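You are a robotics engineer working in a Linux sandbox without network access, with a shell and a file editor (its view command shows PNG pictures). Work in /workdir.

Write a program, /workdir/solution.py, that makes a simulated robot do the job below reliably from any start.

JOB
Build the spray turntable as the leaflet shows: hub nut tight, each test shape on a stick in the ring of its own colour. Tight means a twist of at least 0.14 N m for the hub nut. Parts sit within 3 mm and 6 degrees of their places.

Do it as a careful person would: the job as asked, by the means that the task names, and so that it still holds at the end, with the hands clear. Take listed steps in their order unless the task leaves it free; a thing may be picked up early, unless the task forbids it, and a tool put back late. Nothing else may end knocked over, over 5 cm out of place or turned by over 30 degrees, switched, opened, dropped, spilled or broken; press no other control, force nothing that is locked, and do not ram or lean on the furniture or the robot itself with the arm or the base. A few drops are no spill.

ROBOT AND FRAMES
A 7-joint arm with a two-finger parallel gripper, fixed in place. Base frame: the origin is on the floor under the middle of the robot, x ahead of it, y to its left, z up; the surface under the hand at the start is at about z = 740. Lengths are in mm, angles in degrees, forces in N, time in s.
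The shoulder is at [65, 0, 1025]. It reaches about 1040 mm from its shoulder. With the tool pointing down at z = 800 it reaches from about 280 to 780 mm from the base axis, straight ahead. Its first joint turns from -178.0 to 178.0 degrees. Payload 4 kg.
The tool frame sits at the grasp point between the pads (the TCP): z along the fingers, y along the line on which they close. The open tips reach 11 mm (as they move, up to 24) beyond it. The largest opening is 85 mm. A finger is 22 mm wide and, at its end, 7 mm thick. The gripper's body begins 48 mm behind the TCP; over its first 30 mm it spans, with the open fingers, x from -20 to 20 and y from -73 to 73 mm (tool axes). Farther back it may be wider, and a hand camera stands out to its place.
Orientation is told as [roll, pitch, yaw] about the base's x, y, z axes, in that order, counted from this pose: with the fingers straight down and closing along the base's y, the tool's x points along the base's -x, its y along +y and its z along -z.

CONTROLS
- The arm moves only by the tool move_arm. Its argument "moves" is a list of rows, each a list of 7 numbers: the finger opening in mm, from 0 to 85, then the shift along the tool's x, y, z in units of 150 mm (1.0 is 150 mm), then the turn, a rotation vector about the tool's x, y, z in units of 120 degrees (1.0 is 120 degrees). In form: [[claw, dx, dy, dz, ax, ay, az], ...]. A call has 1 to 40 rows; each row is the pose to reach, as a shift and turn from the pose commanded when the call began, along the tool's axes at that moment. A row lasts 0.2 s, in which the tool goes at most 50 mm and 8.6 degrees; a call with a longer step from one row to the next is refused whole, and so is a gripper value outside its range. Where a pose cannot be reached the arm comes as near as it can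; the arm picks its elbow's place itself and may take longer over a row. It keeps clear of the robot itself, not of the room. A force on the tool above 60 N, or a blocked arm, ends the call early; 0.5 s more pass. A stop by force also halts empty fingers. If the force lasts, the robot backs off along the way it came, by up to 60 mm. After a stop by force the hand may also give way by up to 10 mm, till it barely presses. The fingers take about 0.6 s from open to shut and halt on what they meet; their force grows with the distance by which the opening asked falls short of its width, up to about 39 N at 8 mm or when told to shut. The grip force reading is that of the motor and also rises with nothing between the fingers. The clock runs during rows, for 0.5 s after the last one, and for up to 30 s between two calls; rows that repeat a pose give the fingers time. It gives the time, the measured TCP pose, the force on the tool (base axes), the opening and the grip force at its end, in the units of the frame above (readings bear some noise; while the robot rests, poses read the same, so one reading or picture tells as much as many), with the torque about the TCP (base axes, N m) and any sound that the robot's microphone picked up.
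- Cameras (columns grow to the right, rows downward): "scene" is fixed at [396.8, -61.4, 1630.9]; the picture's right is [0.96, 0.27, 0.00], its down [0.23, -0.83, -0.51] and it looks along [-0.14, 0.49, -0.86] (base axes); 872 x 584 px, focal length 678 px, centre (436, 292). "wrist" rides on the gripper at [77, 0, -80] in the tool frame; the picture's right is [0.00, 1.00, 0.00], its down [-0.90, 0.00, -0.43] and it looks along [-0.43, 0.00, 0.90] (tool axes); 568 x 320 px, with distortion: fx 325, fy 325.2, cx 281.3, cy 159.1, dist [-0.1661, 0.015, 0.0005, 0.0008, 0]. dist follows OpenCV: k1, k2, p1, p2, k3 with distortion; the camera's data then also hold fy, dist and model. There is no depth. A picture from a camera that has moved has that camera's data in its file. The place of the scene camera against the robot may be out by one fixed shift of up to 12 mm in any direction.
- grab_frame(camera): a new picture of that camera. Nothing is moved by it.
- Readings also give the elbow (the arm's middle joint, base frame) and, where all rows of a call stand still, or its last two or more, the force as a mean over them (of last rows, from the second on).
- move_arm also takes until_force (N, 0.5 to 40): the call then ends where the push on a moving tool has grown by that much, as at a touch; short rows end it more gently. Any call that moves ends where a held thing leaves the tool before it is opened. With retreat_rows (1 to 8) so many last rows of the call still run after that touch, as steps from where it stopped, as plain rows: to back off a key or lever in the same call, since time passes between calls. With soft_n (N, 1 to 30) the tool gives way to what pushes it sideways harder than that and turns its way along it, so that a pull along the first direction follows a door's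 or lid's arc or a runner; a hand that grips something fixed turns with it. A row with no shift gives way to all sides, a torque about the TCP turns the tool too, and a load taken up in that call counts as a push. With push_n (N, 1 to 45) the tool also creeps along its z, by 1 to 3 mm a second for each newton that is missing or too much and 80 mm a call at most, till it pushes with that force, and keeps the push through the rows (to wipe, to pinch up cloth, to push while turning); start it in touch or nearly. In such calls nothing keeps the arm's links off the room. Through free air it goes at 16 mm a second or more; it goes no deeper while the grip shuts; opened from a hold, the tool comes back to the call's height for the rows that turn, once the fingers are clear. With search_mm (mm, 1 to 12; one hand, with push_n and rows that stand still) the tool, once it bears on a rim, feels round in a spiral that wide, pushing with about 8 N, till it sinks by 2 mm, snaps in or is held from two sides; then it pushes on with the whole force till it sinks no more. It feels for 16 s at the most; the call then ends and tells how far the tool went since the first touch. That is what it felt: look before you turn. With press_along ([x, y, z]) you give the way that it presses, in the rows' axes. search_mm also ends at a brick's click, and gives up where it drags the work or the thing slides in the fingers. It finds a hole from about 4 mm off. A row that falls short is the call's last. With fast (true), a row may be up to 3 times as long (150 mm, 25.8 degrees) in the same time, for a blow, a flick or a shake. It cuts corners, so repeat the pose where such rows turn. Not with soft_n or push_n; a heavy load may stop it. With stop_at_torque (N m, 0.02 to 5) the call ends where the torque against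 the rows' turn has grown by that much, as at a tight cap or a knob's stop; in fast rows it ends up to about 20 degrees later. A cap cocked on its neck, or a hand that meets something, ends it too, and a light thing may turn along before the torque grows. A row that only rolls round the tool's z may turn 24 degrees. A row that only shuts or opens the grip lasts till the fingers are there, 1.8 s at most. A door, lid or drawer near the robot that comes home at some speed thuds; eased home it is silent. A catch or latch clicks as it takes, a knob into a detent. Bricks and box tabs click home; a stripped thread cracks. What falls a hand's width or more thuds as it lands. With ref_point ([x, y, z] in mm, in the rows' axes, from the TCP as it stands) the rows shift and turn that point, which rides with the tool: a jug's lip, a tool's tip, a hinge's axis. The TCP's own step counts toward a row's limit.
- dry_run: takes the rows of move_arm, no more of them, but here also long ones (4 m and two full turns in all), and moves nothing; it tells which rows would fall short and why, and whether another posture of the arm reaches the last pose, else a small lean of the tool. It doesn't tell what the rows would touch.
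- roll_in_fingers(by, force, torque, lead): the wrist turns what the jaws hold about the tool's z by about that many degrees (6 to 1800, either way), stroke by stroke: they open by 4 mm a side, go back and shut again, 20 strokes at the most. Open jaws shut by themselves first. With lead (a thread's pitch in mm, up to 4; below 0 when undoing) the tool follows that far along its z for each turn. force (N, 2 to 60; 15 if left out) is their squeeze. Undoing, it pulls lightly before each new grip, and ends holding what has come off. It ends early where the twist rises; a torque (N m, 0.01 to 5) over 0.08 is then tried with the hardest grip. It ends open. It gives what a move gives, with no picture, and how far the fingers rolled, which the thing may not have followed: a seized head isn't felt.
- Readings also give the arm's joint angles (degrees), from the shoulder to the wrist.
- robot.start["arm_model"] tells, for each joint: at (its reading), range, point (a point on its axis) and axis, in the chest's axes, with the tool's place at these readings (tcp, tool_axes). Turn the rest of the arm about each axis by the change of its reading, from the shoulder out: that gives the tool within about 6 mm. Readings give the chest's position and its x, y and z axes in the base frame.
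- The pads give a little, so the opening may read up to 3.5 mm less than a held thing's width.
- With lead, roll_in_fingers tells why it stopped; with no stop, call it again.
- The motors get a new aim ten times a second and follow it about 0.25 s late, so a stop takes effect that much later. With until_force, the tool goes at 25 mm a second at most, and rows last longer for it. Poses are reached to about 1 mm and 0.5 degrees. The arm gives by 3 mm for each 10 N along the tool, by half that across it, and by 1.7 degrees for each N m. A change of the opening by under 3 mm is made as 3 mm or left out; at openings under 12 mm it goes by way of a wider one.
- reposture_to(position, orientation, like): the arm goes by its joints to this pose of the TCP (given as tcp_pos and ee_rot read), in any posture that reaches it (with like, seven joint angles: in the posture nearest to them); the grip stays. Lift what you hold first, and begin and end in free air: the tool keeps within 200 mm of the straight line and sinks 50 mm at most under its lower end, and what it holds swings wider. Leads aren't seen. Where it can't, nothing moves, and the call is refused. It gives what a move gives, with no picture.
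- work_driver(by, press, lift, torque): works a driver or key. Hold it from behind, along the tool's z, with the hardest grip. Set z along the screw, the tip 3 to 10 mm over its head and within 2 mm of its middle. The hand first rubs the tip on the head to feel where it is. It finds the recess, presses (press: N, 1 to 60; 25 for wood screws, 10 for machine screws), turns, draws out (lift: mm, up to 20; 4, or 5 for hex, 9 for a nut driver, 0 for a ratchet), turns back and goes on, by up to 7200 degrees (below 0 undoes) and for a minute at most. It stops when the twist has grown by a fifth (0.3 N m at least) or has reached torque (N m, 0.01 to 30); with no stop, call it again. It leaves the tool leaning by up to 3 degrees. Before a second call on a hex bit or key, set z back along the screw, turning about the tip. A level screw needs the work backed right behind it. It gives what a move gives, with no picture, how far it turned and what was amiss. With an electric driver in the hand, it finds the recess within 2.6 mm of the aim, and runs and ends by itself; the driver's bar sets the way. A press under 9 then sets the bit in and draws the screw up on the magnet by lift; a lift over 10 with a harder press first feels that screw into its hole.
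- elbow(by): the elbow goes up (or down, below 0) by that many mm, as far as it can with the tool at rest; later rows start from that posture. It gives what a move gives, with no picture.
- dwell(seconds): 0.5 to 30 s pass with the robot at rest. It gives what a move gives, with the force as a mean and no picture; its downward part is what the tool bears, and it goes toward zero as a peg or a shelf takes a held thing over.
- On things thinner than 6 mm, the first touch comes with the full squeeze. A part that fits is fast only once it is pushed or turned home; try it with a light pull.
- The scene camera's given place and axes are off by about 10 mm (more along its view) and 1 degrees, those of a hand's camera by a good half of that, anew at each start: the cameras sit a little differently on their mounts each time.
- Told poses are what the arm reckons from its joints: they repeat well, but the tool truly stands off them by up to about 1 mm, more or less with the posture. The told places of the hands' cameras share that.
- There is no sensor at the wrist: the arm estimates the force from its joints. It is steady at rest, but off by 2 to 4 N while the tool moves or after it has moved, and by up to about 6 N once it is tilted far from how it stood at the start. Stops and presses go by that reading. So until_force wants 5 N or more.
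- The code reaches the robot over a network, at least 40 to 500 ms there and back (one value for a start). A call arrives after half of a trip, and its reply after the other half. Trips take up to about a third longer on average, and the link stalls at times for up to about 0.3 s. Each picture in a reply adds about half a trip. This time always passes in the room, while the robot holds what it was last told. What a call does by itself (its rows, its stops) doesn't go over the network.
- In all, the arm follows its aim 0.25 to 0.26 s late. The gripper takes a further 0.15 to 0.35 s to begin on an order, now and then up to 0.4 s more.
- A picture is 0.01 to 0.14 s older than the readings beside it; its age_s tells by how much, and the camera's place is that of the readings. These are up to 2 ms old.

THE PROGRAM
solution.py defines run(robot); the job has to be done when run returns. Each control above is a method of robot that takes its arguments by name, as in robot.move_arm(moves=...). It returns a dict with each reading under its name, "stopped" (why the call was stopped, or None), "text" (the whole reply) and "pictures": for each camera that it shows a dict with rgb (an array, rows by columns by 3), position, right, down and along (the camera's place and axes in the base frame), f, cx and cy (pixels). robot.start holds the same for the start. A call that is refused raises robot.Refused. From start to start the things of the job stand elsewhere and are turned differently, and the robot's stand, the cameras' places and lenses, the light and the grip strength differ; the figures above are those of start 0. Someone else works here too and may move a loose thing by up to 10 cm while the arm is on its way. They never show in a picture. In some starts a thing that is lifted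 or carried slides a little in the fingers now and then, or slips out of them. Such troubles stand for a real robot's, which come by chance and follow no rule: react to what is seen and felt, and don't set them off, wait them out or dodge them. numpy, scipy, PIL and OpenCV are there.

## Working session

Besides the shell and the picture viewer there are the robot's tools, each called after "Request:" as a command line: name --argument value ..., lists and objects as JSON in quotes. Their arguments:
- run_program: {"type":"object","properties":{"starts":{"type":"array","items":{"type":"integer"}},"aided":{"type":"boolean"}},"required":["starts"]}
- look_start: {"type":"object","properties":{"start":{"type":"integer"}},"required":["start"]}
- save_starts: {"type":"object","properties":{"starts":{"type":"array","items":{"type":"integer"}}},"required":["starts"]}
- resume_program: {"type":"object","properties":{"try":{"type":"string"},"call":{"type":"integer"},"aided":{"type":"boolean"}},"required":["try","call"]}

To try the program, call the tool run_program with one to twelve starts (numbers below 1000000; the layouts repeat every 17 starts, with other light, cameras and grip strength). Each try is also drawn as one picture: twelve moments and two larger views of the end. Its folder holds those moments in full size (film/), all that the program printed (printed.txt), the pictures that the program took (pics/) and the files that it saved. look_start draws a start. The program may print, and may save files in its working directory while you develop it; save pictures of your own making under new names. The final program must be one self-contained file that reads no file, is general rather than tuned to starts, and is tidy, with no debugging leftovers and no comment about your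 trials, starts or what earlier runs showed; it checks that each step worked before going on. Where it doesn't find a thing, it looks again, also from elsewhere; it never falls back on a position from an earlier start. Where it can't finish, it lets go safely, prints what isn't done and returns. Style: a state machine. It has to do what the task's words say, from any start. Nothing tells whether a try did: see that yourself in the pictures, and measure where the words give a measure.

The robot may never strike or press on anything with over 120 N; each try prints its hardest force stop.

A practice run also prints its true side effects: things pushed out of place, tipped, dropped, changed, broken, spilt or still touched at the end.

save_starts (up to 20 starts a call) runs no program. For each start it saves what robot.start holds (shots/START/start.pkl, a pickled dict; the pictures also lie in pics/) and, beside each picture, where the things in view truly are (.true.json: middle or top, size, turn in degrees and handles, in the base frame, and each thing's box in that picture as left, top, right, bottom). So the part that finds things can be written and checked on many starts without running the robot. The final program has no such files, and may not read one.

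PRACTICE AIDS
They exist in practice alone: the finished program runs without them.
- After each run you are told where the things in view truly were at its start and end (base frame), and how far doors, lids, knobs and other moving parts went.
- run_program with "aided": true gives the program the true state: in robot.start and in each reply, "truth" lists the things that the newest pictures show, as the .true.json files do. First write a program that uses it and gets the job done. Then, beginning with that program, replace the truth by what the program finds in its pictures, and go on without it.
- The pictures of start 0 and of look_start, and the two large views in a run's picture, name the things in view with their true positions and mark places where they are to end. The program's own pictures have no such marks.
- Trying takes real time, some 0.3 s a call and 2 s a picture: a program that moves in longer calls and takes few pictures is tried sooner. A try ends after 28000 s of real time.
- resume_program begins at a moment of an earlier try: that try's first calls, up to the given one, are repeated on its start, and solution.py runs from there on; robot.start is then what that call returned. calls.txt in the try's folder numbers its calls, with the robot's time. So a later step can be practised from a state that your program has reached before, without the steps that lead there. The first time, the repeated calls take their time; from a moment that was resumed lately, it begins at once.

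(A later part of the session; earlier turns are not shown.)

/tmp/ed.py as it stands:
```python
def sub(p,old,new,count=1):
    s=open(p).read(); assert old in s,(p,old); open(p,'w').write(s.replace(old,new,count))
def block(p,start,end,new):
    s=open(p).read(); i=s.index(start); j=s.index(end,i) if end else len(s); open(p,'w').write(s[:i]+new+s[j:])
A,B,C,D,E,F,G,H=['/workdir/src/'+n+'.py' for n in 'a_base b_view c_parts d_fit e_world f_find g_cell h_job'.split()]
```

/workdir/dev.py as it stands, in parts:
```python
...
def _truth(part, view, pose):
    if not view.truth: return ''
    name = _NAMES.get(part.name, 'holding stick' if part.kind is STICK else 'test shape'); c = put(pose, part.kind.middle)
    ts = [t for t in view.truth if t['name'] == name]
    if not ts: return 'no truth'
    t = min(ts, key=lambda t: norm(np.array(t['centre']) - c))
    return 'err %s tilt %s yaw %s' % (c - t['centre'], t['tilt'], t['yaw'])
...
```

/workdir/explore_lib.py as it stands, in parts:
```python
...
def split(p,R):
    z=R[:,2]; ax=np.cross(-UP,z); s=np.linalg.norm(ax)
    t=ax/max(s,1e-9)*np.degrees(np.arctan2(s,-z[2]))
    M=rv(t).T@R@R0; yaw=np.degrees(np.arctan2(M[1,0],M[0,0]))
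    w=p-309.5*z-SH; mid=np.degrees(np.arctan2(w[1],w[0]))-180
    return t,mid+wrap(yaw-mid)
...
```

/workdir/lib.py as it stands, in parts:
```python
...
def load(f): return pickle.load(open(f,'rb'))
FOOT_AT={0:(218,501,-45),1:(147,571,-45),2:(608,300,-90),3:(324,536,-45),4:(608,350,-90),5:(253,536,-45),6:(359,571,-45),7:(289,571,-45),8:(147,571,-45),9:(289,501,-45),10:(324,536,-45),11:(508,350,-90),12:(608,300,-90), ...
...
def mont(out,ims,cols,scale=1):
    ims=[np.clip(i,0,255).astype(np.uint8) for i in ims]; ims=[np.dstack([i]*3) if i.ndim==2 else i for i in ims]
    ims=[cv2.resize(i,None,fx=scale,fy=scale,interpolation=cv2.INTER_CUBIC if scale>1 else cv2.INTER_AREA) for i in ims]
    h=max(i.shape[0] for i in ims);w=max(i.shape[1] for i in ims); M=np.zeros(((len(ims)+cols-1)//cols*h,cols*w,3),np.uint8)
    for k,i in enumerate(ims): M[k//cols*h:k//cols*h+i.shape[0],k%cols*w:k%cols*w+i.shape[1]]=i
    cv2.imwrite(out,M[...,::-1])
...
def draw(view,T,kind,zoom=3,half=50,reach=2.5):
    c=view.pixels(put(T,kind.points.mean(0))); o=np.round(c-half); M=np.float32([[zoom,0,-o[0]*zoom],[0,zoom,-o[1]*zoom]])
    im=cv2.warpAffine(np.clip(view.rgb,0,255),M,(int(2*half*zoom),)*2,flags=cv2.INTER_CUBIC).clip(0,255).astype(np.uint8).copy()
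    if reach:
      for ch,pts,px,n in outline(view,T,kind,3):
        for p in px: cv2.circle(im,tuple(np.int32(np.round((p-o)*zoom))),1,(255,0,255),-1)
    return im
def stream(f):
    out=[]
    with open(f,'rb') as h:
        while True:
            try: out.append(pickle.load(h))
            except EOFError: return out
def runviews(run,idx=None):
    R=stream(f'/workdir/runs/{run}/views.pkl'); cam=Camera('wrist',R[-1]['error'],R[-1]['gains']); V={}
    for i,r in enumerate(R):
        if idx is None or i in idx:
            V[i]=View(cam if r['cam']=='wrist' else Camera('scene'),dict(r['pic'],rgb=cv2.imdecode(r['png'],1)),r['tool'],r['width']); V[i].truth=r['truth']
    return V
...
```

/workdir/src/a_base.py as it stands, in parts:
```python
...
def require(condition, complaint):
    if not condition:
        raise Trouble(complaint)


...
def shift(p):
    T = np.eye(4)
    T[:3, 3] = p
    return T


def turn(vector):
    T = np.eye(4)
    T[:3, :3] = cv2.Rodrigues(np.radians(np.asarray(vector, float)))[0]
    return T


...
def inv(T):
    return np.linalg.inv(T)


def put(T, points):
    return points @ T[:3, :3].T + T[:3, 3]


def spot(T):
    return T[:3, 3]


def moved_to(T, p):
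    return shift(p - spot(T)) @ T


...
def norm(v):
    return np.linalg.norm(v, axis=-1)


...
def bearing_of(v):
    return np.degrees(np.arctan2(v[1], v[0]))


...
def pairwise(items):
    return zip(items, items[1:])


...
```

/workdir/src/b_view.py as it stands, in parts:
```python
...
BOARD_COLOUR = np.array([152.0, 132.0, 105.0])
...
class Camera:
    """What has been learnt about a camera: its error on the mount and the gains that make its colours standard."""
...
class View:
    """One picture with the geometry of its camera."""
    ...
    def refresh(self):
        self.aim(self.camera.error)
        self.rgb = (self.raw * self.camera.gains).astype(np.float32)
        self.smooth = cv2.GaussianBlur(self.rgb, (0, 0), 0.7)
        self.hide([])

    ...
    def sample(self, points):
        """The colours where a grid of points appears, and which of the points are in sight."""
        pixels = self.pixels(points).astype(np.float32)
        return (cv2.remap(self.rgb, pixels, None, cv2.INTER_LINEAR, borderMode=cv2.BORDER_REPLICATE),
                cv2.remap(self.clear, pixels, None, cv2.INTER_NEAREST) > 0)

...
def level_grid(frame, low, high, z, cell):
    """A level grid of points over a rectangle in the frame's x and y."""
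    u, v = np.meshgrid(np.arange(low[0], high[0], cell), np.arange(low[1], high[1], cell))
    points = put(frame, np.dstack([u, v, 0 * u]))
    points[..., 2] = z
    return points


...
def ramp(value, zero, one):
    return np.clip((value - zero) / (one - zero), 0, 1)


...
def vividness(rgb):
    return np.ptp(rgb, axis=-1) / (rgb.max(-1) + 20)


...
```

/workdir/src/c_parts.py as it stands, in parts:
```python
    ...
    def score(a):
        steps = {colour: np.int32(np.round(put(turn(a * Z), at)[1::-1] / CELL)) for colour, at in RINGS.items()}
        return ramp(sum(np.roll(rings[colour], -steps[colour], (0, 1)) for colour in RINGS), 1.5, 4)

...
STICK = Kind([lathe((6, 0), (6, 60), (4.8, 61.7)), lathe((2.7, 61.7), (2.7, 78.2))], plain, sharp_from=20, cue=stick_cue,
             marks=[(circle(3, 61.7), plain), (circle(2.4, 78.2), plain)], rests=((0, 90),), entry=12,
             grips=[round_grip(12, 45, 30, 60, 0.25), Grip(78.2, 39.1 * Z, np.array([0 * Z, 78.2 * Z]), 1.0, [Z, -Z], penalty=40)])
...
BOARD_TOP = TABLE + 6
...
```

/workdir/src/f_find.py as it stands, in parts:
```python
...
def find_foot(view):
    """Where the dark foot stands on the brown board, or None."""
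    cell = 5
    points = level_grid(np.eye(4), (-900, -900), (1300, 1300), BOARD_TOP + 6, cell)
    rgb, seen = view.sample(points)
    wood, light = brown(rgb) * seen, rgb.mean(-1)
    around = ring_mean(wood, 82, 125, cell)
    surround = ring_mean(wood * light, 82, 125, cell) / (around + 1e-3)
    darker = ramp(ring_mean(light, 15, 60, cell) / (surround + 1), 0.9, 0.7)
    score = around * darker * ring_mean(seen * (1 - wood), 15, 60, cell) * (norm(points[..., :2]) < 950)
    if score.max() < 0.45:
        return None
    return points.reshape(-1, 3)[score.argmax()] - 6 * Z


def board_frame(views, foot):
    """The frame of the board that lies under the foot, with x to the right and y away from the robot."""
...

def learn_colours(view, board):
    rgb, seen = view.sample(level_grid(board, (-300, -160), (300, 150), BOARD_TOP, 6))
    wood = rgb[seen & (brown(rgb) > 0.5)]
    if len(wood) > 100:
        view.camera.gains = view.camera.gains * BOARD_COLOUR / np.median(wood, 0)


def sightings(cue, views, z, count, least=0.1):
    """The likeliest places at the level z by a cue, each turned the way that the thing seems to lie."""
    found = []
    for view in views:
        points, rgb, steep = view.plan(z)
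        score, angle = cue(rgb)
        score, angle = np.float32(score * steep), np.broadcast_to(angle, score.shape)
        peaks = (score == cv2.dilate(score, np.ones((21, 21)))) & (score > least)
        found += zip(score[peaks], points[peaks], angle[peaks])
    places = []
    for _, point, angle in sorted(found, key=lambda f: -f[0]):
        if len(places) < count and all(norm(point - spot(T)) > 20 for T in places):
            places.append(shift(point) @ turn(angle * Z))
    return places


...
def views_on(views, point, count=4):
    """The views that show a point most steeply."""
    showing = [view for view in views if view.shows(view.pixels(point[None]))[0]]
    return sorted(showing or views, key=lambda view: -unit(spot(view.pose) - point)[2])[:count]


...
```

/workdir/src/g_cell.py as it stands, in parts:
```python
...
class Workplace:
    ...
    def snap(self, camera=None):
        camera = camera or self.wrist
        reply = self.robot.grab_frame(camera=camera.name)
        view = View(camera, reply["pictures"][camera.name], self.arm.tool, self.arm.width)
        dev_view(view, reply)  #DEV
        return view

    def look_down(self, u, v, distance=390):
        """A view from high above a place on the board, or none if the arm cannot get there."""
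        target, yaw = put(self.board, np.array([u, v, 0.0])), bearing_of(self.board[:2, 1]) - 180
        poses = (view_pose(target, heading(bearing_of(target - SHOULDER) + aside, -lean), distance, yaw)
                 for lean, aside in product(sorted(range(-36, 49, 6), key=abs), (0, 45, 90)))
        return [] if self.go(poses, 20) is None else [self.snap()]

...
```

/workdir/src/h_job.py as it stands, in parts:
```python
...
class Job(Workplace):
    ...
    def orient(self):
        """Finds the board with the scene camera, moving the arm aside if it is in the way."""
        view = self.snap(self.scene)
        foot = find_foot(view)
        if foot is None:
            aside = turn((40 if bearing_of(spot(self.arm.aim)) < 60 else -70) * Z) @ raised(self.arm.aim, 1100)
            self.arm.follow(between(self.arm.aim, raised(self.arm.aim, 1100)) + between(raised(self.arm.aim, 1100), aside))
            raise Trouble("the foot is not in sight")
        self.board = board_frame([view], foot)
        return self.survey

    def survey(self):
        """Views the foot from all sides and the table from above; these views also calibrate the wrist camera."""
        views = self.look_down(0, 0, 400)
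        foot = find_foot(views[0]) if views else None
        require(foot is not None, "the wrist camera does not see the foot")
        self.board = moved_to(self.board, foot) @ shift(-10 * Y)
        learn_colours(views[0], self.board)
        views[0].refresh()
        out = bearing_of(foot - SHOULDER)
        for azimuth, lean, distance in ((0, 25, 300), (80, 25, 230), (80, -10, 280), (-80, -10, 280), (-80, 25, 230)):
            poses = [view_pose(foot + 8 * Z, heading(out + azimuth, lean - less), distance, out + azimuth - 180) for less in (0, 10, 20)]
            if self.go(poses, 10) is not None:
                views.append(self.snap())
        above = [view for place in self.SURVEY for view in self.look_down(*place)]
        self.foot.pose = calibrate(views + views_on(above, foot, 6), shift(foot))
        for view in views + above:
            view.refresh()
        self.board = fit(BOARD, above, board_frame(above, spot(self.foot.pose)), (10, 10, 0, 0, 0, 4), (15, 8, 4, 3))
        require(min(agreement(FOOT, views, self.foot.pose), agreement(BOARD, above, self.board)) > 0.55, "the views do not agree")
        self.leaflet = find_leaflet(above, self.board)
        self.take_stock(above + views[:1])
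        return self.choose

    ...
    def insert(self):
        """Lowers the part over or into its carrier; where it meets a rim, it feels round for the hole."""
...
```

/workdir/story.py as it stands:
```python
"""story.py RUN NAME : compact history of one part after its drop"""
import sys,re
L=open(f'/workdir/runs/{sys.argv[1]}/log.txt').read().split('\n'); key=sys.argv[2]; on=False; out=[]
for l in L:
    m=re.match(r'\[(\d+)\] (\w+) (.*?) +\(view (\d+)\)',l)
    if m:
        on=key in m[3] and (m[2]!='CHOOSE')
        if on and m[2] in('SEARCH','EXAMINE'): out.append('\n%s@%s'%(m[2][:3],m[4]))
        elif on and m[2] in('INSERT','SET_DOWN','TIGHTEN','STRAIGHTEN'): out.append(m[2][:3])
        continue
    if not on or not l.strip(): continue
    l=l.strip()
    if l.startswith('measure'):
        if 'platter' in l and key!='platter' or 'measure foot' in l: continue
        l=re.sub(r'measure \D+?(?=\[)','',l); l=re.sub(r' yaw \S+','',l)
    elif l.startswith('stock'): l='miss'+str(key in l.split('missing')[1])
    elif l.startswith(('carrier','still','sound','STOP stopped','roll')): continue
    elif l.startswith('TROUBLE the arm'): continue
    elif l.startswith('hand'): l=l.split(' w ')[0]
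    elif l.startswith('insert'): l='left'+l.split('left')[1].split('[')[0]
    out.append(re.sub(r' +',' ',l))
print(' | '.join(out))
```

```bash
cd /workdir && cat > /tmp/e1.py <<'E'
exec(open('/tmp/ed.py').read())
sub(F,"/ (surround + 1), 0.9, 0.7)","/ (surround + 1), 1.05, 0.88)")
sub(F,"if score.max() < 0.45:","if score.max() < 0.6:")
block(F,"def learn_colours","def sightings",'''def remove_cast(view):
    """Sets the camera's gains so that the picture is grey in the main."""
    shades = np.log(view.raw.reshape(-1, 3) + 4.0)
    view.camera.gains = np.exp(-np.median(shades - shades.mean(1, keepdims=True), 0))
    view.refresh()


def learn_colours(view, board):
    """Sets the camera's gains so that the board has its standard colour."""
    rgb, seen = view.sample(level_grid(board, (-300, -160), (300, 150), BOARD_TOP, 6))
    view.camera.gains = view.camera.gains * BOARD_COLOUR / np.median(rgb[seen], 0)
    view.refresh()


''')
sub(H,'''        view = self.snap(self.scene)
''','''        view = self.snap(self.scene)
        remove_cast(view)
''')
sub(H,'''        views = self.look_down(0, 0, 400)
        foot = find_foot(views[0]) if views else None
        require(foot is not None, "the wrist camera does not see the foot")
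        self.board = moved_to(self.board, foot) @ shift(-10 * Y)
        learn_colours(views[0], self.board)
        views[0].refresh()
''','''        views = self.look_down(*((0, 0), (-60, 30), (60, -30))[self.troubles % 3], 400)
        require(views, "the camera cannot get over the foot")
        learn_colours(views[0], self.board)
        foot = find_foot(views[0])
        require(foot is not None, "the wrist camera does not see the foot")
        self.board = moved_to(self.board, foot) @ shift(-10 * Y)
''')
E
python /tmp/e1.py; cat > /tmp/t.py <<'E'
import sys; sys.path.insert(0,'/workdir')
from lib import *
import os
for s in sorted(map(int,os.listdir('shots'))):
    st=load(f'shots/{s}/start.pkl'); f=FOOT_AT[s%17]
    v=View(Camera('scene'),st['pictures']['scene'],np.eye(4),85); remove_cast(v); p=find_foot(v)
    b=board_frame([v],p) if p is not None else None
    print(s, None if p is None else (np.round(p[:2]-f[:2]), round(bearing_of(b[:2,0])-f[2])),end='; ')
for r in sorted(glob.glob('runs/0[23]*_start*')):
    if r[5:8] not in('026','030'): continue
    s=int(r.split('start')[1]); f=FOOT_AT[s%17]
    with open(r+'/views.pkl','rb') as h: R=[pickle.load(h) for _ in range(2)]
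    q=R[1]; v=View(Camera(q['cam']),dict(q['pic'],rgb=cv2.imdecode(q['png'],1)),q['tool'],q['width'])
    learn_colours(v,shift((f[0]+15,f[1]-15,746))@turn((f[2]+4)*Z)); print(r,v.camera.gains,find_foot(v)[:2]-f[:2])
E
python /tmp/t.py
```

```text
0 (array([ -3., -11.]), 0); 1 (array([ -7., -11.]), 1); 2 (array([12.,  0.]), 0); 3 (array([11.,  4.]), 0); 4 (array([ -3., -15.]), -1); 5 (array([-8., 44.]), 0); 6 (array([11., 19.]), 1); 7 (array([31., -6.]), 1); 8 (array([-17.,   9.]), -1); 9 (array([ 36., -26.]), -1); 10 (array([31., -1.]), -1); 11 (array([  2., -30.]), 0); 12 (array([ 7., -5.]), -1); 13 (array([31.,  9.]), 0); 14 (array([-18.,  19.]), -1); 15 (array([12.,  9.]), 0); 16 (array([38., 24.]), 1); 17 (array([-33.,   4.]), 0); 18 (array([8., 9.]), 0); 19 (array([  7., -10.]), 0); 20 (array([ -9., -16.]), -2); 21 (array([-28.,   5.]), 0); 22 (array([27., 14.]), -1); 23 (array([ 6., 14.]), 0); 24 (array([21., 14.]), 0); 25 (array([-2., 24.]), -2); 26 (array([11.,  9.]), 1); 27 (array([ 21., -16.]), 0); 28 (array([ 17., -55.]), 0); 29 (array([ 37., -15.]), 2); 30 (array([ 1., 24.]), 0); 31 (array([ 7., 19.]), 1); 32 (array([-18.,   9.]), -1); 33 (array([38., -1.]), 0); runs/026_start0 [1.21 1.16 1.12] [2. 9.]
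runs/026_start1 [0.87 0.9  0.94] [-2.  4.]
runs/026_start11 [0.96 1.   1.02] [ -8. -20.]
runs/026_start2 [0.99 0.98 0.98] [2. 0.]
runs/026_start6 [0.98 1.   1.03] [6. 9.]
runs/026_start9 [0.99 1.   1.01] [-4. 14.]
runs/030_start1 [0.86 0.9  0.93] [-2.  4.]
runs/030_start10 [0.96 0.87 0.82] [11. -6.]
runs/030_start12 [1.15 1.12 1.03] [  2. -10.]
runs/030_start3 [1.04 1.04 1.02] [ 11. -11.]
runs/030_start4 [1.24 1.32 1.47] [7. 0.]
runs/030_start5 [1.13 1.18 1.23] [2. 4.]
runs/030_start7 [1.02 0.97 0.99] [-14.   9.]
runs/030_start8 [1.21 1.3  1.38] [13.  4.]
```

```bash
cd /workdir && for s in 1 3 4; do echo "=== $s"; python story.py 030_start$s "stick for the green" | cut -c1-420; done
```

```text
=== 1

EXA@167 | [335.7 495.7 785.3] tilt 0.6 0.79 0.76 0.79 err [-0.3 0.7 0.3] tilt 0 | plan seat w 12 lean 0 > 2 hold [-0. 0. 4.5] | [335.8 495.7 785.4] tilt 0.4 0.77 0.74 0.80 0.73 err [-0.2 0.7 0.4] tilt 0 | width 11.5 | DROP at row 2 of 12 [253.3, 506.0, 867.6] | STOP the held thing left the tool ['joint angles: [60.8, 41.7, -15.4, 81.3, 13.2, 58.3, -6.5]'] to [171. 515.7 868.7] (array([ 0.1, -1.9, 0. ]), np.float64(-9
SEA@171 | missTrue | 
SEA@179 | missTrue | 
SEA@187 | missTrue | 
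SEA@195 | missTrue | 
SEA@203 | missTrue | 
SEA@211 | missTrue
=== 3

EXA@132 | [513.3 459.6 785.8] tilt 0.3 0.82 0.72 0.79 err [ 0.3 -0.4 0.8] tilt 0 | plan seat w 12 lean 0 > 3 hold [ 0. 0. -0.] | [513.2 459.8 785.7] tilt 0.3 0.81 0.70 0.78 0.76 err [ 0.2 -0.2 0.7] tilt 0 | width 12.1 | DROP at row 3 of 17 [429.9, 480.0, 890.3] | STOP the held thing left the tool ['joint angles: [48.8, 47.6, -8.0, 63.4, 7.0, 68.8, -1.9]'] to [262.5 520.2 861.1] (array([ 0.2, -2.5, 0. ]), np.float64(-
SEA@136 | missFalse | 
EXA@144 | [513.5 459.2 785.7] tilt 0.2 0.84 0.73 0.74 err [0.5 0.2 0.7] tilt 0 | plan seat w 12 lean 0 > 3 hold [-0. 0. -0.] | [513.5 459.2 785.4] tilt 0.2 0.85 0.70 0.73 0.73 err [0.5 0.2 0.4] tilt 0 | width 12.1 | hand sag -0.5 ag 0.50>0.57 | INS | left 0.0  | [385.3 536.9 820.1] tilt 2.1 0.89 0.73 0.77 err [ 0.3 -0.1 1.1] tilt 2 | seat stick for the green ring True [ 0. -0. 1.1] [ 0.2 -0. -31.7]
=== 4

EXA@95 | [688.3 162.1 785.8] tilt 0.2 0.79 0.73 0.80 err [ 0.3 -0.9 0.8] tilt 0 | plan seat w 12 lean 0 > 2 hold [-0. -0. 3.8] | [688.3 162.1 785.8] tilt 0.2 0.81 0.72 0.80 0.78 err [ 0.3 -0.9 0.8] tilt 0 | width 11.6 | DROP at row 10 of 19 [563.7, 395.5, 980.0] | STOP the held thing left the tool ['joint angles: [37.4, 50.6, -5.5, 40.2, 6.6, 89.0, 3.2]'] to [564.3 395.4 864.9] (array([-1.5, -1.6, 0. ]), np.float64(-
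SEA@99 | missTrue | 
SEA@107 | missTrue | 
SEA@115 | missTrue | 
SEA@123 | missTrue | 
SEA@131 | missTrue | 
SEA@139 | missTrue
```

```bash
cd /workdir && cat > /tmp/t.py <<'E'
import sys; sys.path.insert(0,'/workdir')
from lib import *
for s in (1,3,4,5,7,8,12):
    R=stream(f'runs/030_start{s}/views.pkl'); f=FOOT_AT[s]; board=shift((f[0],f[1],746))@turn(f[2]*Z)@shift(-10*Y)
    seen=[]
    for i,r in enumerate(R):
        for t in r['truth'] or []:
            if t['name']=='holding stick':
                c=np.array(t['centre'],float)
                q=put(inv(board),c)
                if abs(q[1]-90)<3 and t['tilt']<5: continue
                if r['width']<20 and norm(c-spot(r['tool']))<60: continue
                k=[e for e in seen if norm(e[0]-c)<3]
                if k: k[0][2].append(i)
                else: seen.append((c,t,[i],q))
    print('==',s,len(R))
    for c,t,ii,q in seen: print('  board',np.round(q),'r %.0f'%norm(q[:2]-(0,10)),'tilt',t['tilt'],'yaw',t['yaw'],'views',ii[0],ii[-1],len(ii))
print(t)
E
python /tmp/t.py
```

```text
== 1 398
  board [182.  85.  40.] r 197 tilt 14 yaw -40.0 views 171 222 52
  board [153.  79.  14.] r 168 tilt 108 yaw 105.0 views 223 263 41
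  board [-37. 131.   6.] r 127 tilt 90 yaw -25.0 views 223 234 12
  board [  27. -133.    6.] r 145 tilt 90 yaw 5.0 views 236 239 4
  board [  41. -116.    6.] r 132 tilt 90 yaw -174.0 views 240 397 53
  board [ -32. -131.    6.] r 144 tilt 90 yaw 141.0 views 265 291 27
  board [  39. -118.    6.] r 134 tilt 90 yaw -174.0 views 265 368 104
  board [-48.  14.  48.] r 48 tilt 92 yaw -116.0 views 280 297 18
  board [148. -25.  39.] r 152 tilt 0 yaw -89.0 views 293 296 4
  board [-45. -34.  69.] r 63 tilt 2 yaw -107.0 views 298 397 100
  board [-32. -32.  47.] r 52 tilt 91 yaw 138.0 views 298 397 100
  board [257.  55.   6.] r 261 tilt 90 yaw -118.0 views 305 397 93
== 3 410
  board [42. 54. 73.] r 61 tilt 2 yaw -73.0 views 149 409 261
  board [-142.   60.    6.] r 151 tilt 90 yaw 115.0 views 156 409 254
  board [205.  85.  20.] r 218 tilt 90 yaw 42.0 views 208 219 12
  board [206.  88.  20.] r 221 tilt 90 yaw 41.0 views 220 231 12
  board [204.  96.  20.] r 221 tilt 90 yaw 37.0 views 232 255 24
  board [108. -90.  29.] r 147 tilt 104 yaw 59.0 views 256 256 1
  board [105. -73.   6.] r 134 tilt 90 yaw -109.0 views 257 291 35
  board [347.  93.  40.] r 357 tilt 10 yaw -41.0 views 272 409 138
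  board [103. -71.   6.] r 131 tilt 90 yaw -109.0 views 292 303 12
  board [100. -69.   6.] r 128 tilt 90 yaw -109.0 views 304 409 106
== 4 306
  board [-672. -658. -740.] r 948 tilt 90 yaw 35.0 views 99 305 207
  board [111.   7.  39.] r 111 tilt 0 yaw -84.0 views 151 305 155
  board [118.  63.  39.] r 129 tilt 0 yaw -72.0 views 203 254 52
  board [94. 57. 35.] r 105 tilt 36 yaw -74.0 views 255 305 51
  board [18. 41. 50.] r 36 tilt 92 yaw 23.0 views 255 305 51
== 5 402
  board [-194.   -5.    6.] r 195 tilt 90 yaw -43.0 views 175 246 72
  board [190.  11.   6.] r 190 tilt 90 yaw -65.0 views 227 401 175
  board [-205.   -6.    6.] r 206 tilt 90 yaw -41.0 views 247 274 28
  board [-241.   -5.    6.] r 242 tilt 90 yaw -40.0 views 275 401 127
  board [35. 33. 50.] r 42 tilt 89 yaw -141.0 views 287 342 56
  board [32. 29. 50.] r 37 tilt 89 yaw -148.0 views 343 401 59
  board [-156.   88.    6.] r 175 tilt 90 yaw 109.0 views 343 401 59
== 7 372
  board [102.  93.   6.] r 132 tilt 90 yaw 35.0 views 94 105 12
  board [  81. -113.    6.] r 147 tilt 90 yaw 6.0 views 107 110 4
  board [  79. -116.   39.] r 149 tilt 0 yaw -154.0 views 112 115 4
  board [42. 52. 74.] r 60 tilt 2 yaw 177.0 views 117 371 255
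  board [-219.  -38.    6.] r 224 tilt 90 yaw 148.0 views 124 167 44
  board [-91.  40.   6.] r 95 tilt 90 yaw 163.0 views 168 371 204
  board [171.  45.  39.] r 175 tilt 0 yaw -36.0 views 180 371 192
  board [142.  45.   6.] r 146 tilt 90 yaw 25.0 views 232 259 28
  board [134.  23.   6.] r 135 tilt 90 yaw -155.0 views 260 371 112
== 8 332
  board [182.  86.  40.] r 198 tilt 11 yaw -43.0 views 99 150 52
  board [153.  92.  15.] r 173 tilt 108 yaw 92.0 views 151 174 24
  board [-13.  95.  50.] r 86 tilt 90 yaw 6.0 views 151 190 40
  board [106. -23.   6.] r 111 tilt 90 yaw -26.0 views 176 331 156
  board [ 16. 195.   0.] r 185 tilt 90 yaw -136.0 views 191 331 141
  board [ 26. -18.  49.] r 38 tilt 91 yaw -42.0 views 214 331 118
  board [  -1. -296. -740.] r 306 tilt 90 yaw -135.0 views 275 331 57
== 12 356
  board [-153.  -15.    6.] r 155 tilt 90 yaw 56.0 views 141 296 156
  board [157.  48.  39.] r 162 tilt 0 yaw -88.0 views 193 296 104
  board [172.  67.  40.] r 181 tilt 0 yaw -72.0 views 245 296 52
  board [-177.  -26.    6.] r 181 tilt 90 yaw -124.0 views 297 355 59
  board [110.  47.   6.] r 116 tilt 90 yaw 171.0 views 297 355 47
  board [108.  63.   6.] r 120 tilt 90 yaw 166.0 views 297 316 20
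  board [308.  89.  40.] r 318 tilt 13 yaw -104.0 views 297 355 59
  board [109.  43.   6.] r 114 tilt 90 yaw 168.0 views 317 328 12
  board [107.  60.   6.] r 118 tilt 90 yaw 168.0 views 317 355 39
{'name': 'holding stick', 'centre': [658.0, 193.0, 752.0], 'size': [12.0, 12.0, 79.0], 'yaw': 168.0, 'tilt': 90, 'foot_top_z': [744.0, 759.0]}
```

```bash
cd /workdir && cl(){ python story.py 030_start$1 "stick for the $2" | sed 's/STOP the held.*//' | cut -c1-520; }; echo == 3; cl 3 blue; echo == 5; cl 5 green;  echo == 7; cl 7 green; cl 7 blue; echo == 12; cl 12 green
```

```text
== 3

EXA@152 | [552. 420.9 785.2] tilt 0.1 0.81 0.70 0.80 err [-0. -0.1 0.2] tilt 0 | plan seat w 12 lean 0 > 2 hold [-0. -0. 0.] | [552. 420.9 785.4] tilt 0.1 0.79 0.69 0.80 0.71 err [-0. -0.1 0.4] tilt 0 | width 12.1 | DROP at row 17 of 20 [321.5, 598.2, 863.0] | 
SEA@156 | missTrue | 
SEA@164 | missTrue | 
SEA@172 | missTrue | 
SEA@180 | missTrue | 
SEA@188 | missTrue | 
SEA@196 | missTrue
== 5

EXA@171 | [442. 460.2 785.9] tilt 0.4 0.75 0.65 0.71 err [-0. 0.2 0.9] tilt 0 | plan seat w 12 lean 0 > 3 hold [ 0. -0. 0.] | [441.8 460.3 786. ] tilt 0.4 0.77 0.64 0.69 0.75 err [-0.2 0.3 1. ] tilt 0 | width 12.0 | DROP at row 13 of 17 [190.8, 520.1, 862.1] | 
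SEA@175 | missTrue | 
SEA@183 | missTrue | 
SEA@191 | missTrue | 
SEA@199 | missTrue | 
SEA@207 | missTrue | 
SEA@215 | missTrue
== 7

EXA@90 | [477.7 495.7 785.7] tilt 0.3 0.78 0.76 0.78 err [-0.3 0.7 0.7] tilt 0 | plan seat w 12 lean 0 > 2 hold [-0. -0. -0.] | [477.8 495.5 786. ] tilt 0.1 0.80 0.75 0.76 0.77 err [-0.2 0.5 1. ] tilt 0 | width 12.0 | DROP at row 3 of 13 [395.3, 562.0, 871.1] | 
SEA@94 | missFalse | 
EXA@102 | [419.8 558.3 752.2] tilt 90.6 0.81 0.88 0.83 err [-0.2 0.3 0.2] tilt 90 | plan stage [260.3 387.4 752.6] tilt 91 w 12 lean 24 > 24 hold [-2.8 0. 6.2] | [419.9 558. 752.2] tilt 90.3 0.82 0.86 0.80 0.73 err [-0.1 -0. 0.2] tilt 90 | width 11.5 | hand sag 0.4 ag 0.44>0.49 | SET | 
EXA@107 | [259.3 426.9 752.1] tilt 90.0 0.85 0.74 0.81 err [ 0.3 -0.1 0.1] tilt 90 | plan stage [256.8 426.4 746. ] tilt 0 w 12 lean 5 > 85 hold [-12.3 0. 5. ] | [259.2 426.9 752. ] tilt 90.0 0.84 0.72 0.81 0.81 err [ 0.2 -0.1 -0. ] tilt 90 | width 11.5 | hand sag -0.2 ag 0.61>0.69 | SET | 
EXA@112 | [256.5 426. 785.9] tilt 0.2 0.76 0.69 0.71 err [ 0.5 -0. 0.9] tilt 0 | plan seat w 12 lean 0 > 2 hold [ 0. -0. -0.] | [256.4 426. 785.8] tilt 0.1 0.78 0.69 0.69 0.74 err [ 0.4 -0. 0.8] tilt 0 | width 11.5 | hand sag -0.3 ag 0.48>0.56 | INS | left 0.0  | [348.6 571.7 820.3] tilt 2.2 0.88 0.79 0.79 err [-0.4 0.7 0.3] tilt 2 | seat stick for the green ring True [-0.8 0.2 1. ] [ 0.3 0.2 -7.2]

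EXA@120 | [516.5 456.5 785.7] tilt 0.1 0.72 0.69 0.78 err [-0.5 0.5 0.7] tilt 0 | plan seat w 12 lean 0 > 2 hold [-0. 0. 0.] | [516.5 456.5 785.7] tilt 0.2 0.73 0.70 0.78 0.74 err [-0.5 0.5 0.7] tilt 0 | width 12.0 | DROP at row 16 of 20 [287.0, 634.6, 863.2] | 
SEA@124 | missTrue | 
SEA@132 | missTrue | 
SEA@140 | missTrue | 
SEA@148 | missTrue | 
SEA@156 | missFalse | 
EXA@164 | [100.2 691.7 752.5] tilt 90.1 0.82 0.72 0.79 err [ 0.2 -0.3 0.5] tilt 90 | plan seat w 12 lean 35 > 57 hold [-4.3 0. 6.1] | [100.2 691.8 752.5] tilt 90.1 0.81 0.72 0.76 0.71 err [ 0.2 -0.2 0.5] tilt 90 | width 12.0 | 
SEA@168 | missTrue
== 12

EXA@137 | [688.2 112.1 785.6] tilt 0.3 0.82 0.76 0.70 err [ 0.2 -0.9 0.6] tilt 0 | plan seat w 12 lean 0 > 2 hold [-0. -0. 3.] | [688.2 112. 785.3] tilt 0.3 0.83 0.73 0.70 0.75 err [ 0.2 -1. 0.3] tilt 0 | width 11.5 | DROP at row 9 of 18 [630.2, 350.6, 979.8] | 
SEA@141 | missTrue | 
SEA@149 | missTrue | 
SEA@157 | missTrue | 
SEA@165 | missTrue | 
SEA@173 | missTrue | 
SEA@181 | missTrue
```

```bash
cd /workdir && cat > stickset.py <<'E'
"""Collects the searches of a run with the true places of stray sticks."""
from lib import *
import re,zlib,os
def searches(run):
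    L=open(f'/workdir/runs/{run}/log.txt').read().split('\n'); out=[]
    st=[(m[2],m[3],int(m[4])) for m in (re.match(r'\[(\d+)\] (\w+) (.*?) +\(view (\d+)\)',l) for l in L) if m]
    for a,b in pairwise(st):
        if a[0]=='SEARCH' and b[2]>a[2]: out.append((a[1],list(range(a[2],b[2]))))
    return out
def true_board(s):
    f=FOOT_AT[s%17]; return shift((f[0],f[1],746))@turn(f[2]*Z)@shift(-10*Y)
E
cat > /tmp/t.py <<'E'
import sys; sys.path.insert(0,'/workdir')
from stickset import *
ims=[]
for s in (1,3,4,5,7,8,12):
    run=f'030_start{s}'; S=searches(run); V=runviews(run); board=true_board(s); done=[]
    for name,idx in S:
        for t in V[idx[3]].truth:
            if t['name']!='holding stick': continue
            c=np.array(t['centre'],float); q=put(inv(board),c)
            if q[2]<-50 or (abs(q[1]-90)<3 and t['tilt']<5) or (q[2]>70) or any(norm(c-d)<25 for d in done): continue
            done.append(c); v=views_on([V[i] for i in idx],c,1)[0]
            im=draw(v,shift(c-39*Z),STICK,2,55,0); cv2.putText(im,'%d:%d t%d'%(s,idx[0],t['tilt']),(2,14),0,0.5,(255,255,0),1); ims.append(im)
print(len(ims)); mont('v/a.png',ims,8)
E
python /tmp/t.py
```

```text
Still running in the background as job /tmp/bash_jobs.1000/811524d32687 (pid 6050).
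```

View /workdir/v/a.png

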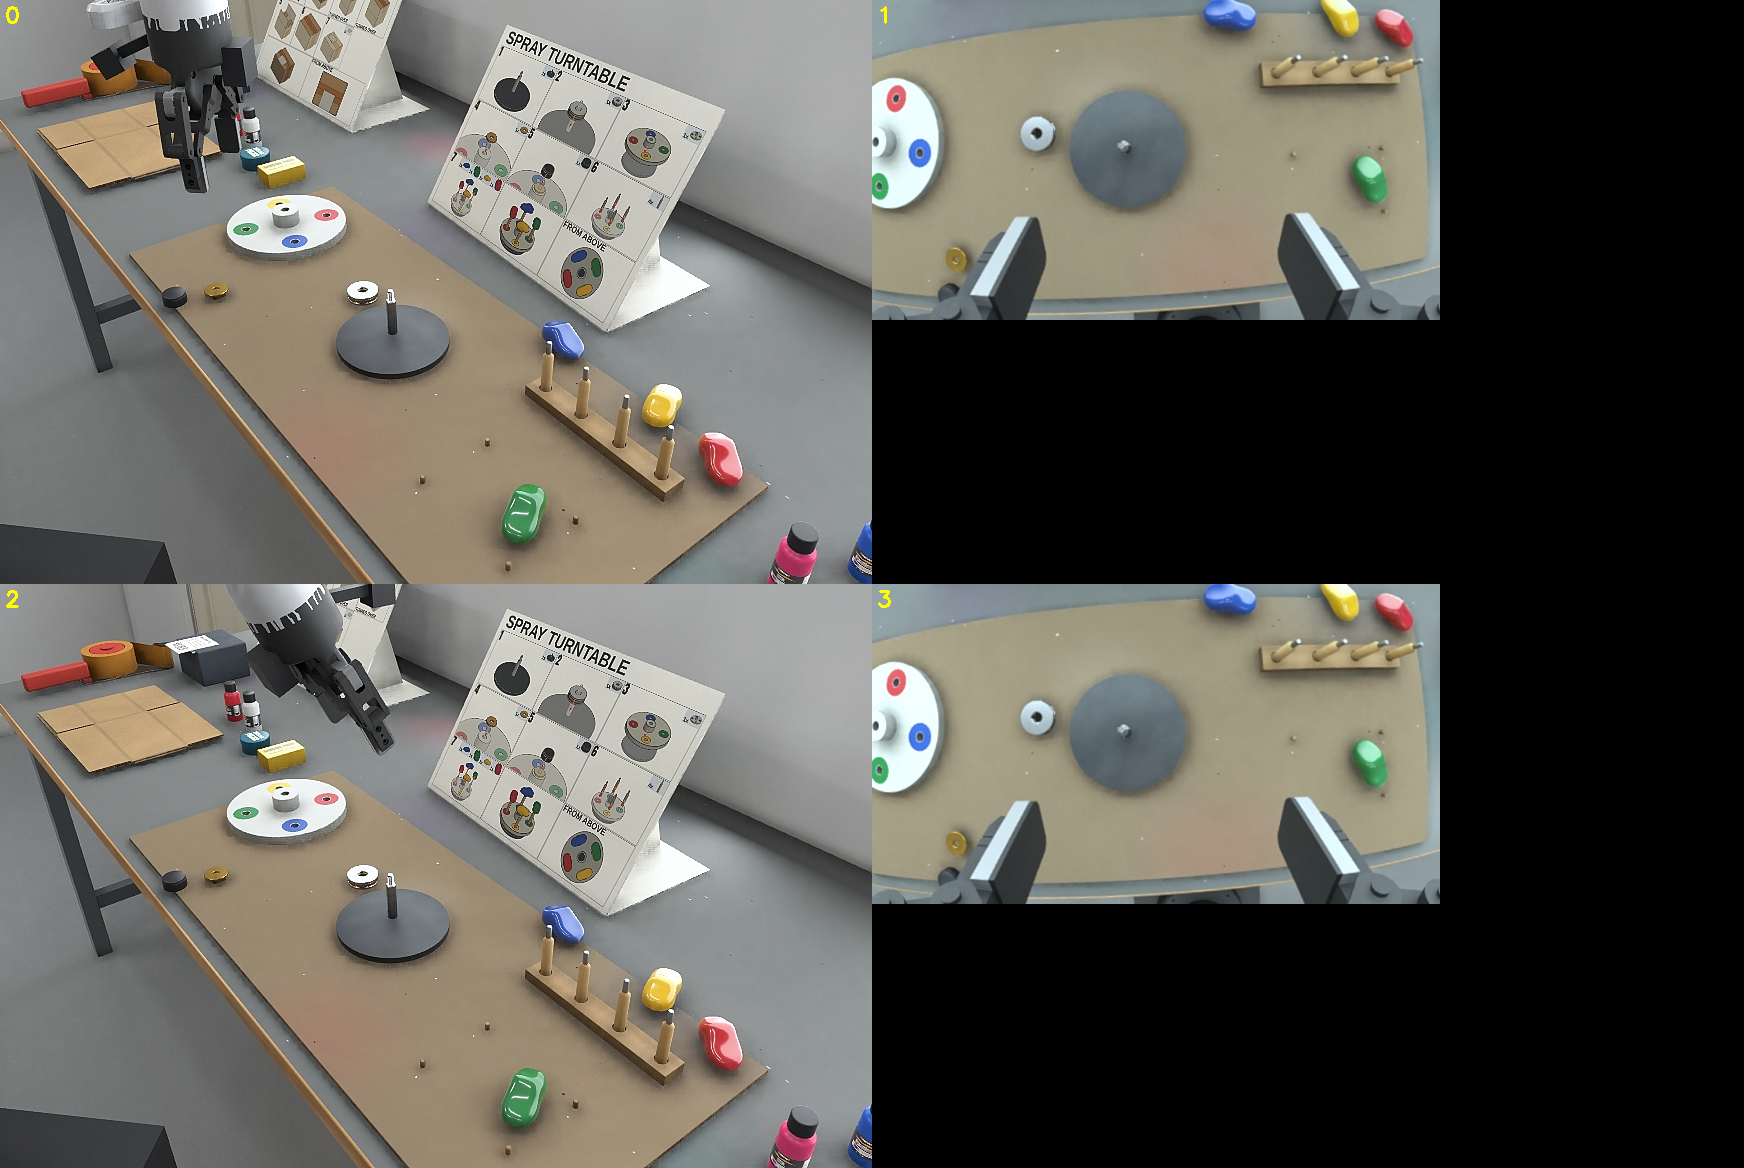

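```bash
cd /workdir && free -g | head -2; nproc; cat >> stickset.py <<'E'
def build():
    out=[]
    for s in (1,3,4,5,7,8,12):
        run=f'030_start{s}'; R=stream(f'/workdir/runs/{run}/views.pkl'); board=true_board(s); done=[]
        for name,idx in searches(run):
            new=[]; allt=[t for t in R[idx[3]]['truth'] if t['name']=='holding stick']
            for t in allt:
                c=np.array(t['centre'],float); q=put(inv(board),c)
                if q[2]<-50 or (abs(q[1]-90)<3 and t['tilt']<5) or (q[2]>70) or any(norm(c-d)<15 for d in done): continue
                done.append(c); new.append(t)
            if new: out.append(dict(s=s,idx=idx,recs=[R[i] for i in idx],error=R[-1]['error'],gains=R[-1]['gains'],new=new,all=allt,truth=R[idx[3]]['truth']))
    pickle.dump(out,open('/workdir/v/sticks.pkl','wb'))
def views_of(e):
    cam=Camera('wrist',e['error'],e['gains'])
    return [View(cam,dict(r['pic'],rgb=cv2.imdecode(r['png'],1)),r['tool'],r['width']) for r in e['recs']]
E
cat > /tmp/t.py <<'E'
import sys; sys.path.insert(0,'/workdir')
from stickset import *
build(); ims=[]
for e in load('v/sticks.pkl'):
    V=views_of(e)
    for t in e['new']:
        c=np.array(t['centre'],float); v=views_on(V,c,1)[0]
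        im=draw(v,shift(c-45*Z),STICK,2,55,0); cv2.putText(im,'%d:%d t%d'%(e['s'],e['idx'][0],t['tilt']),(2,14),0,0.5,(255,255,0),1); ims.append(im)
print(len(ims)); mont('v/a.png',ims,8)
E
timeout 500 python /tmp/t.py
```

```text
               total        used        free      shared  buff/cache   available
Mem:               3           0           3           0           0           3
2
41
```

View /workdir/v/a.png

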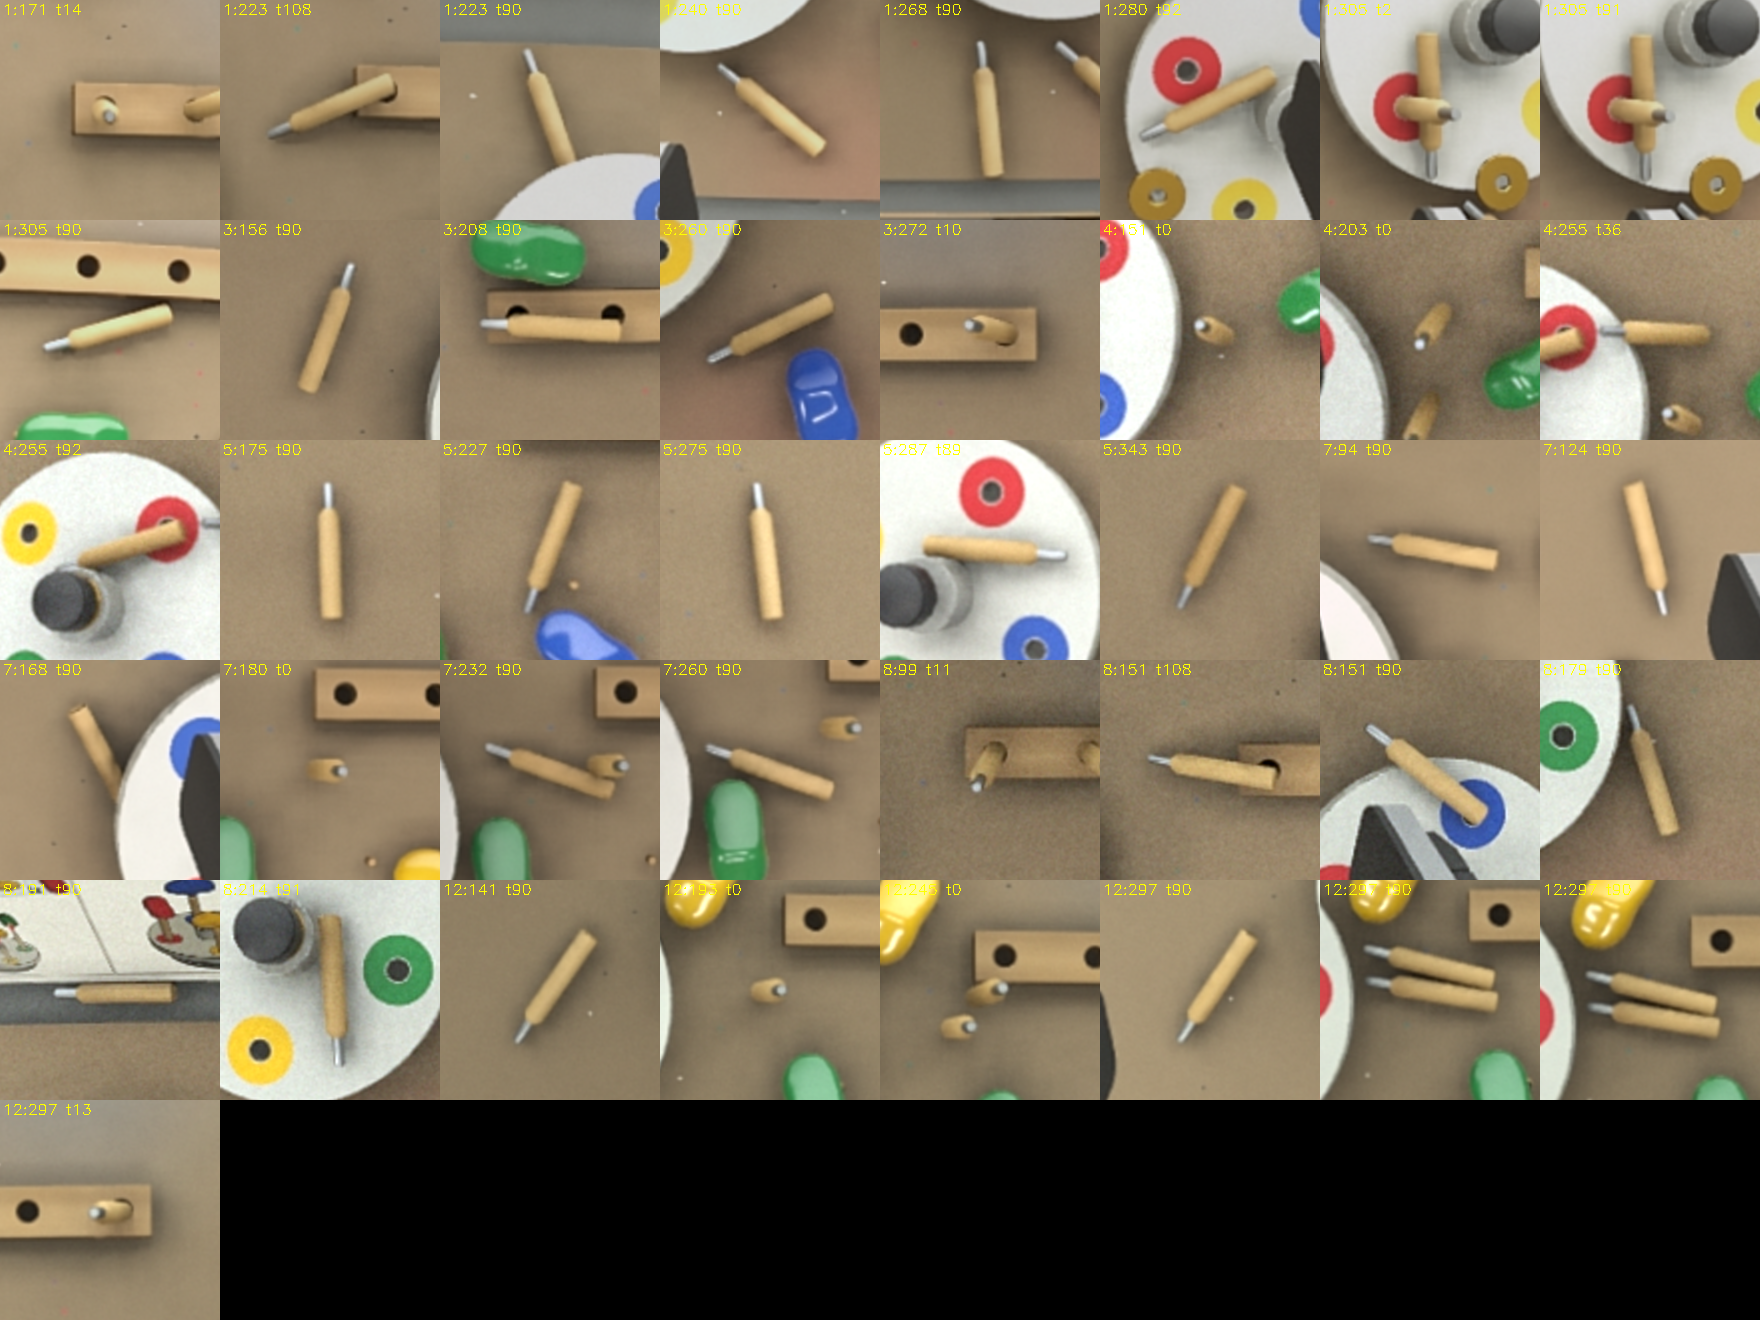

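```bash
cd /workdir && cat > /tmp/t.py <<'E'
import sys; sys.path.insert(0,'/workdir')
from stickset import *
def thin_wood(view):
    rgb=view.smooth
    share=(rgb[...,1]-rgb[...,2])/np.maximum(rgb[...,0]-rgb[...,2],1)
    orange=np.clip(rgb[...,0]-rgb[...,2],40,None)
    ridge=cv2.morphologyEx(orange,cv2.MORPH_TOPHAT,cv2.getStructuringElement(cv2.MORPH_ELLIPSE,(17,17)))
    return ramp(ridge,5,30)*ramp(share,0.3,0.45)*ramp(share,0.85,0.75)*ramp(vividness(rgb),0.65,0.55)
E_=load('v/sticks.pkl'); ims=[]
for k in (0,5,9,14,22,27):
    e=E_[k]; V=views_of(e); c=np.array(e['new'][0]['centre'],float); v=views_on(V,c,2)[1]
    ims+= [v.rgb, 255*thin_wood(v)*v.clear]
mont('v/a.png',ims,4,0.8)
E
timeout 500 python /tmp/t.py
```

```text
(no output)
```

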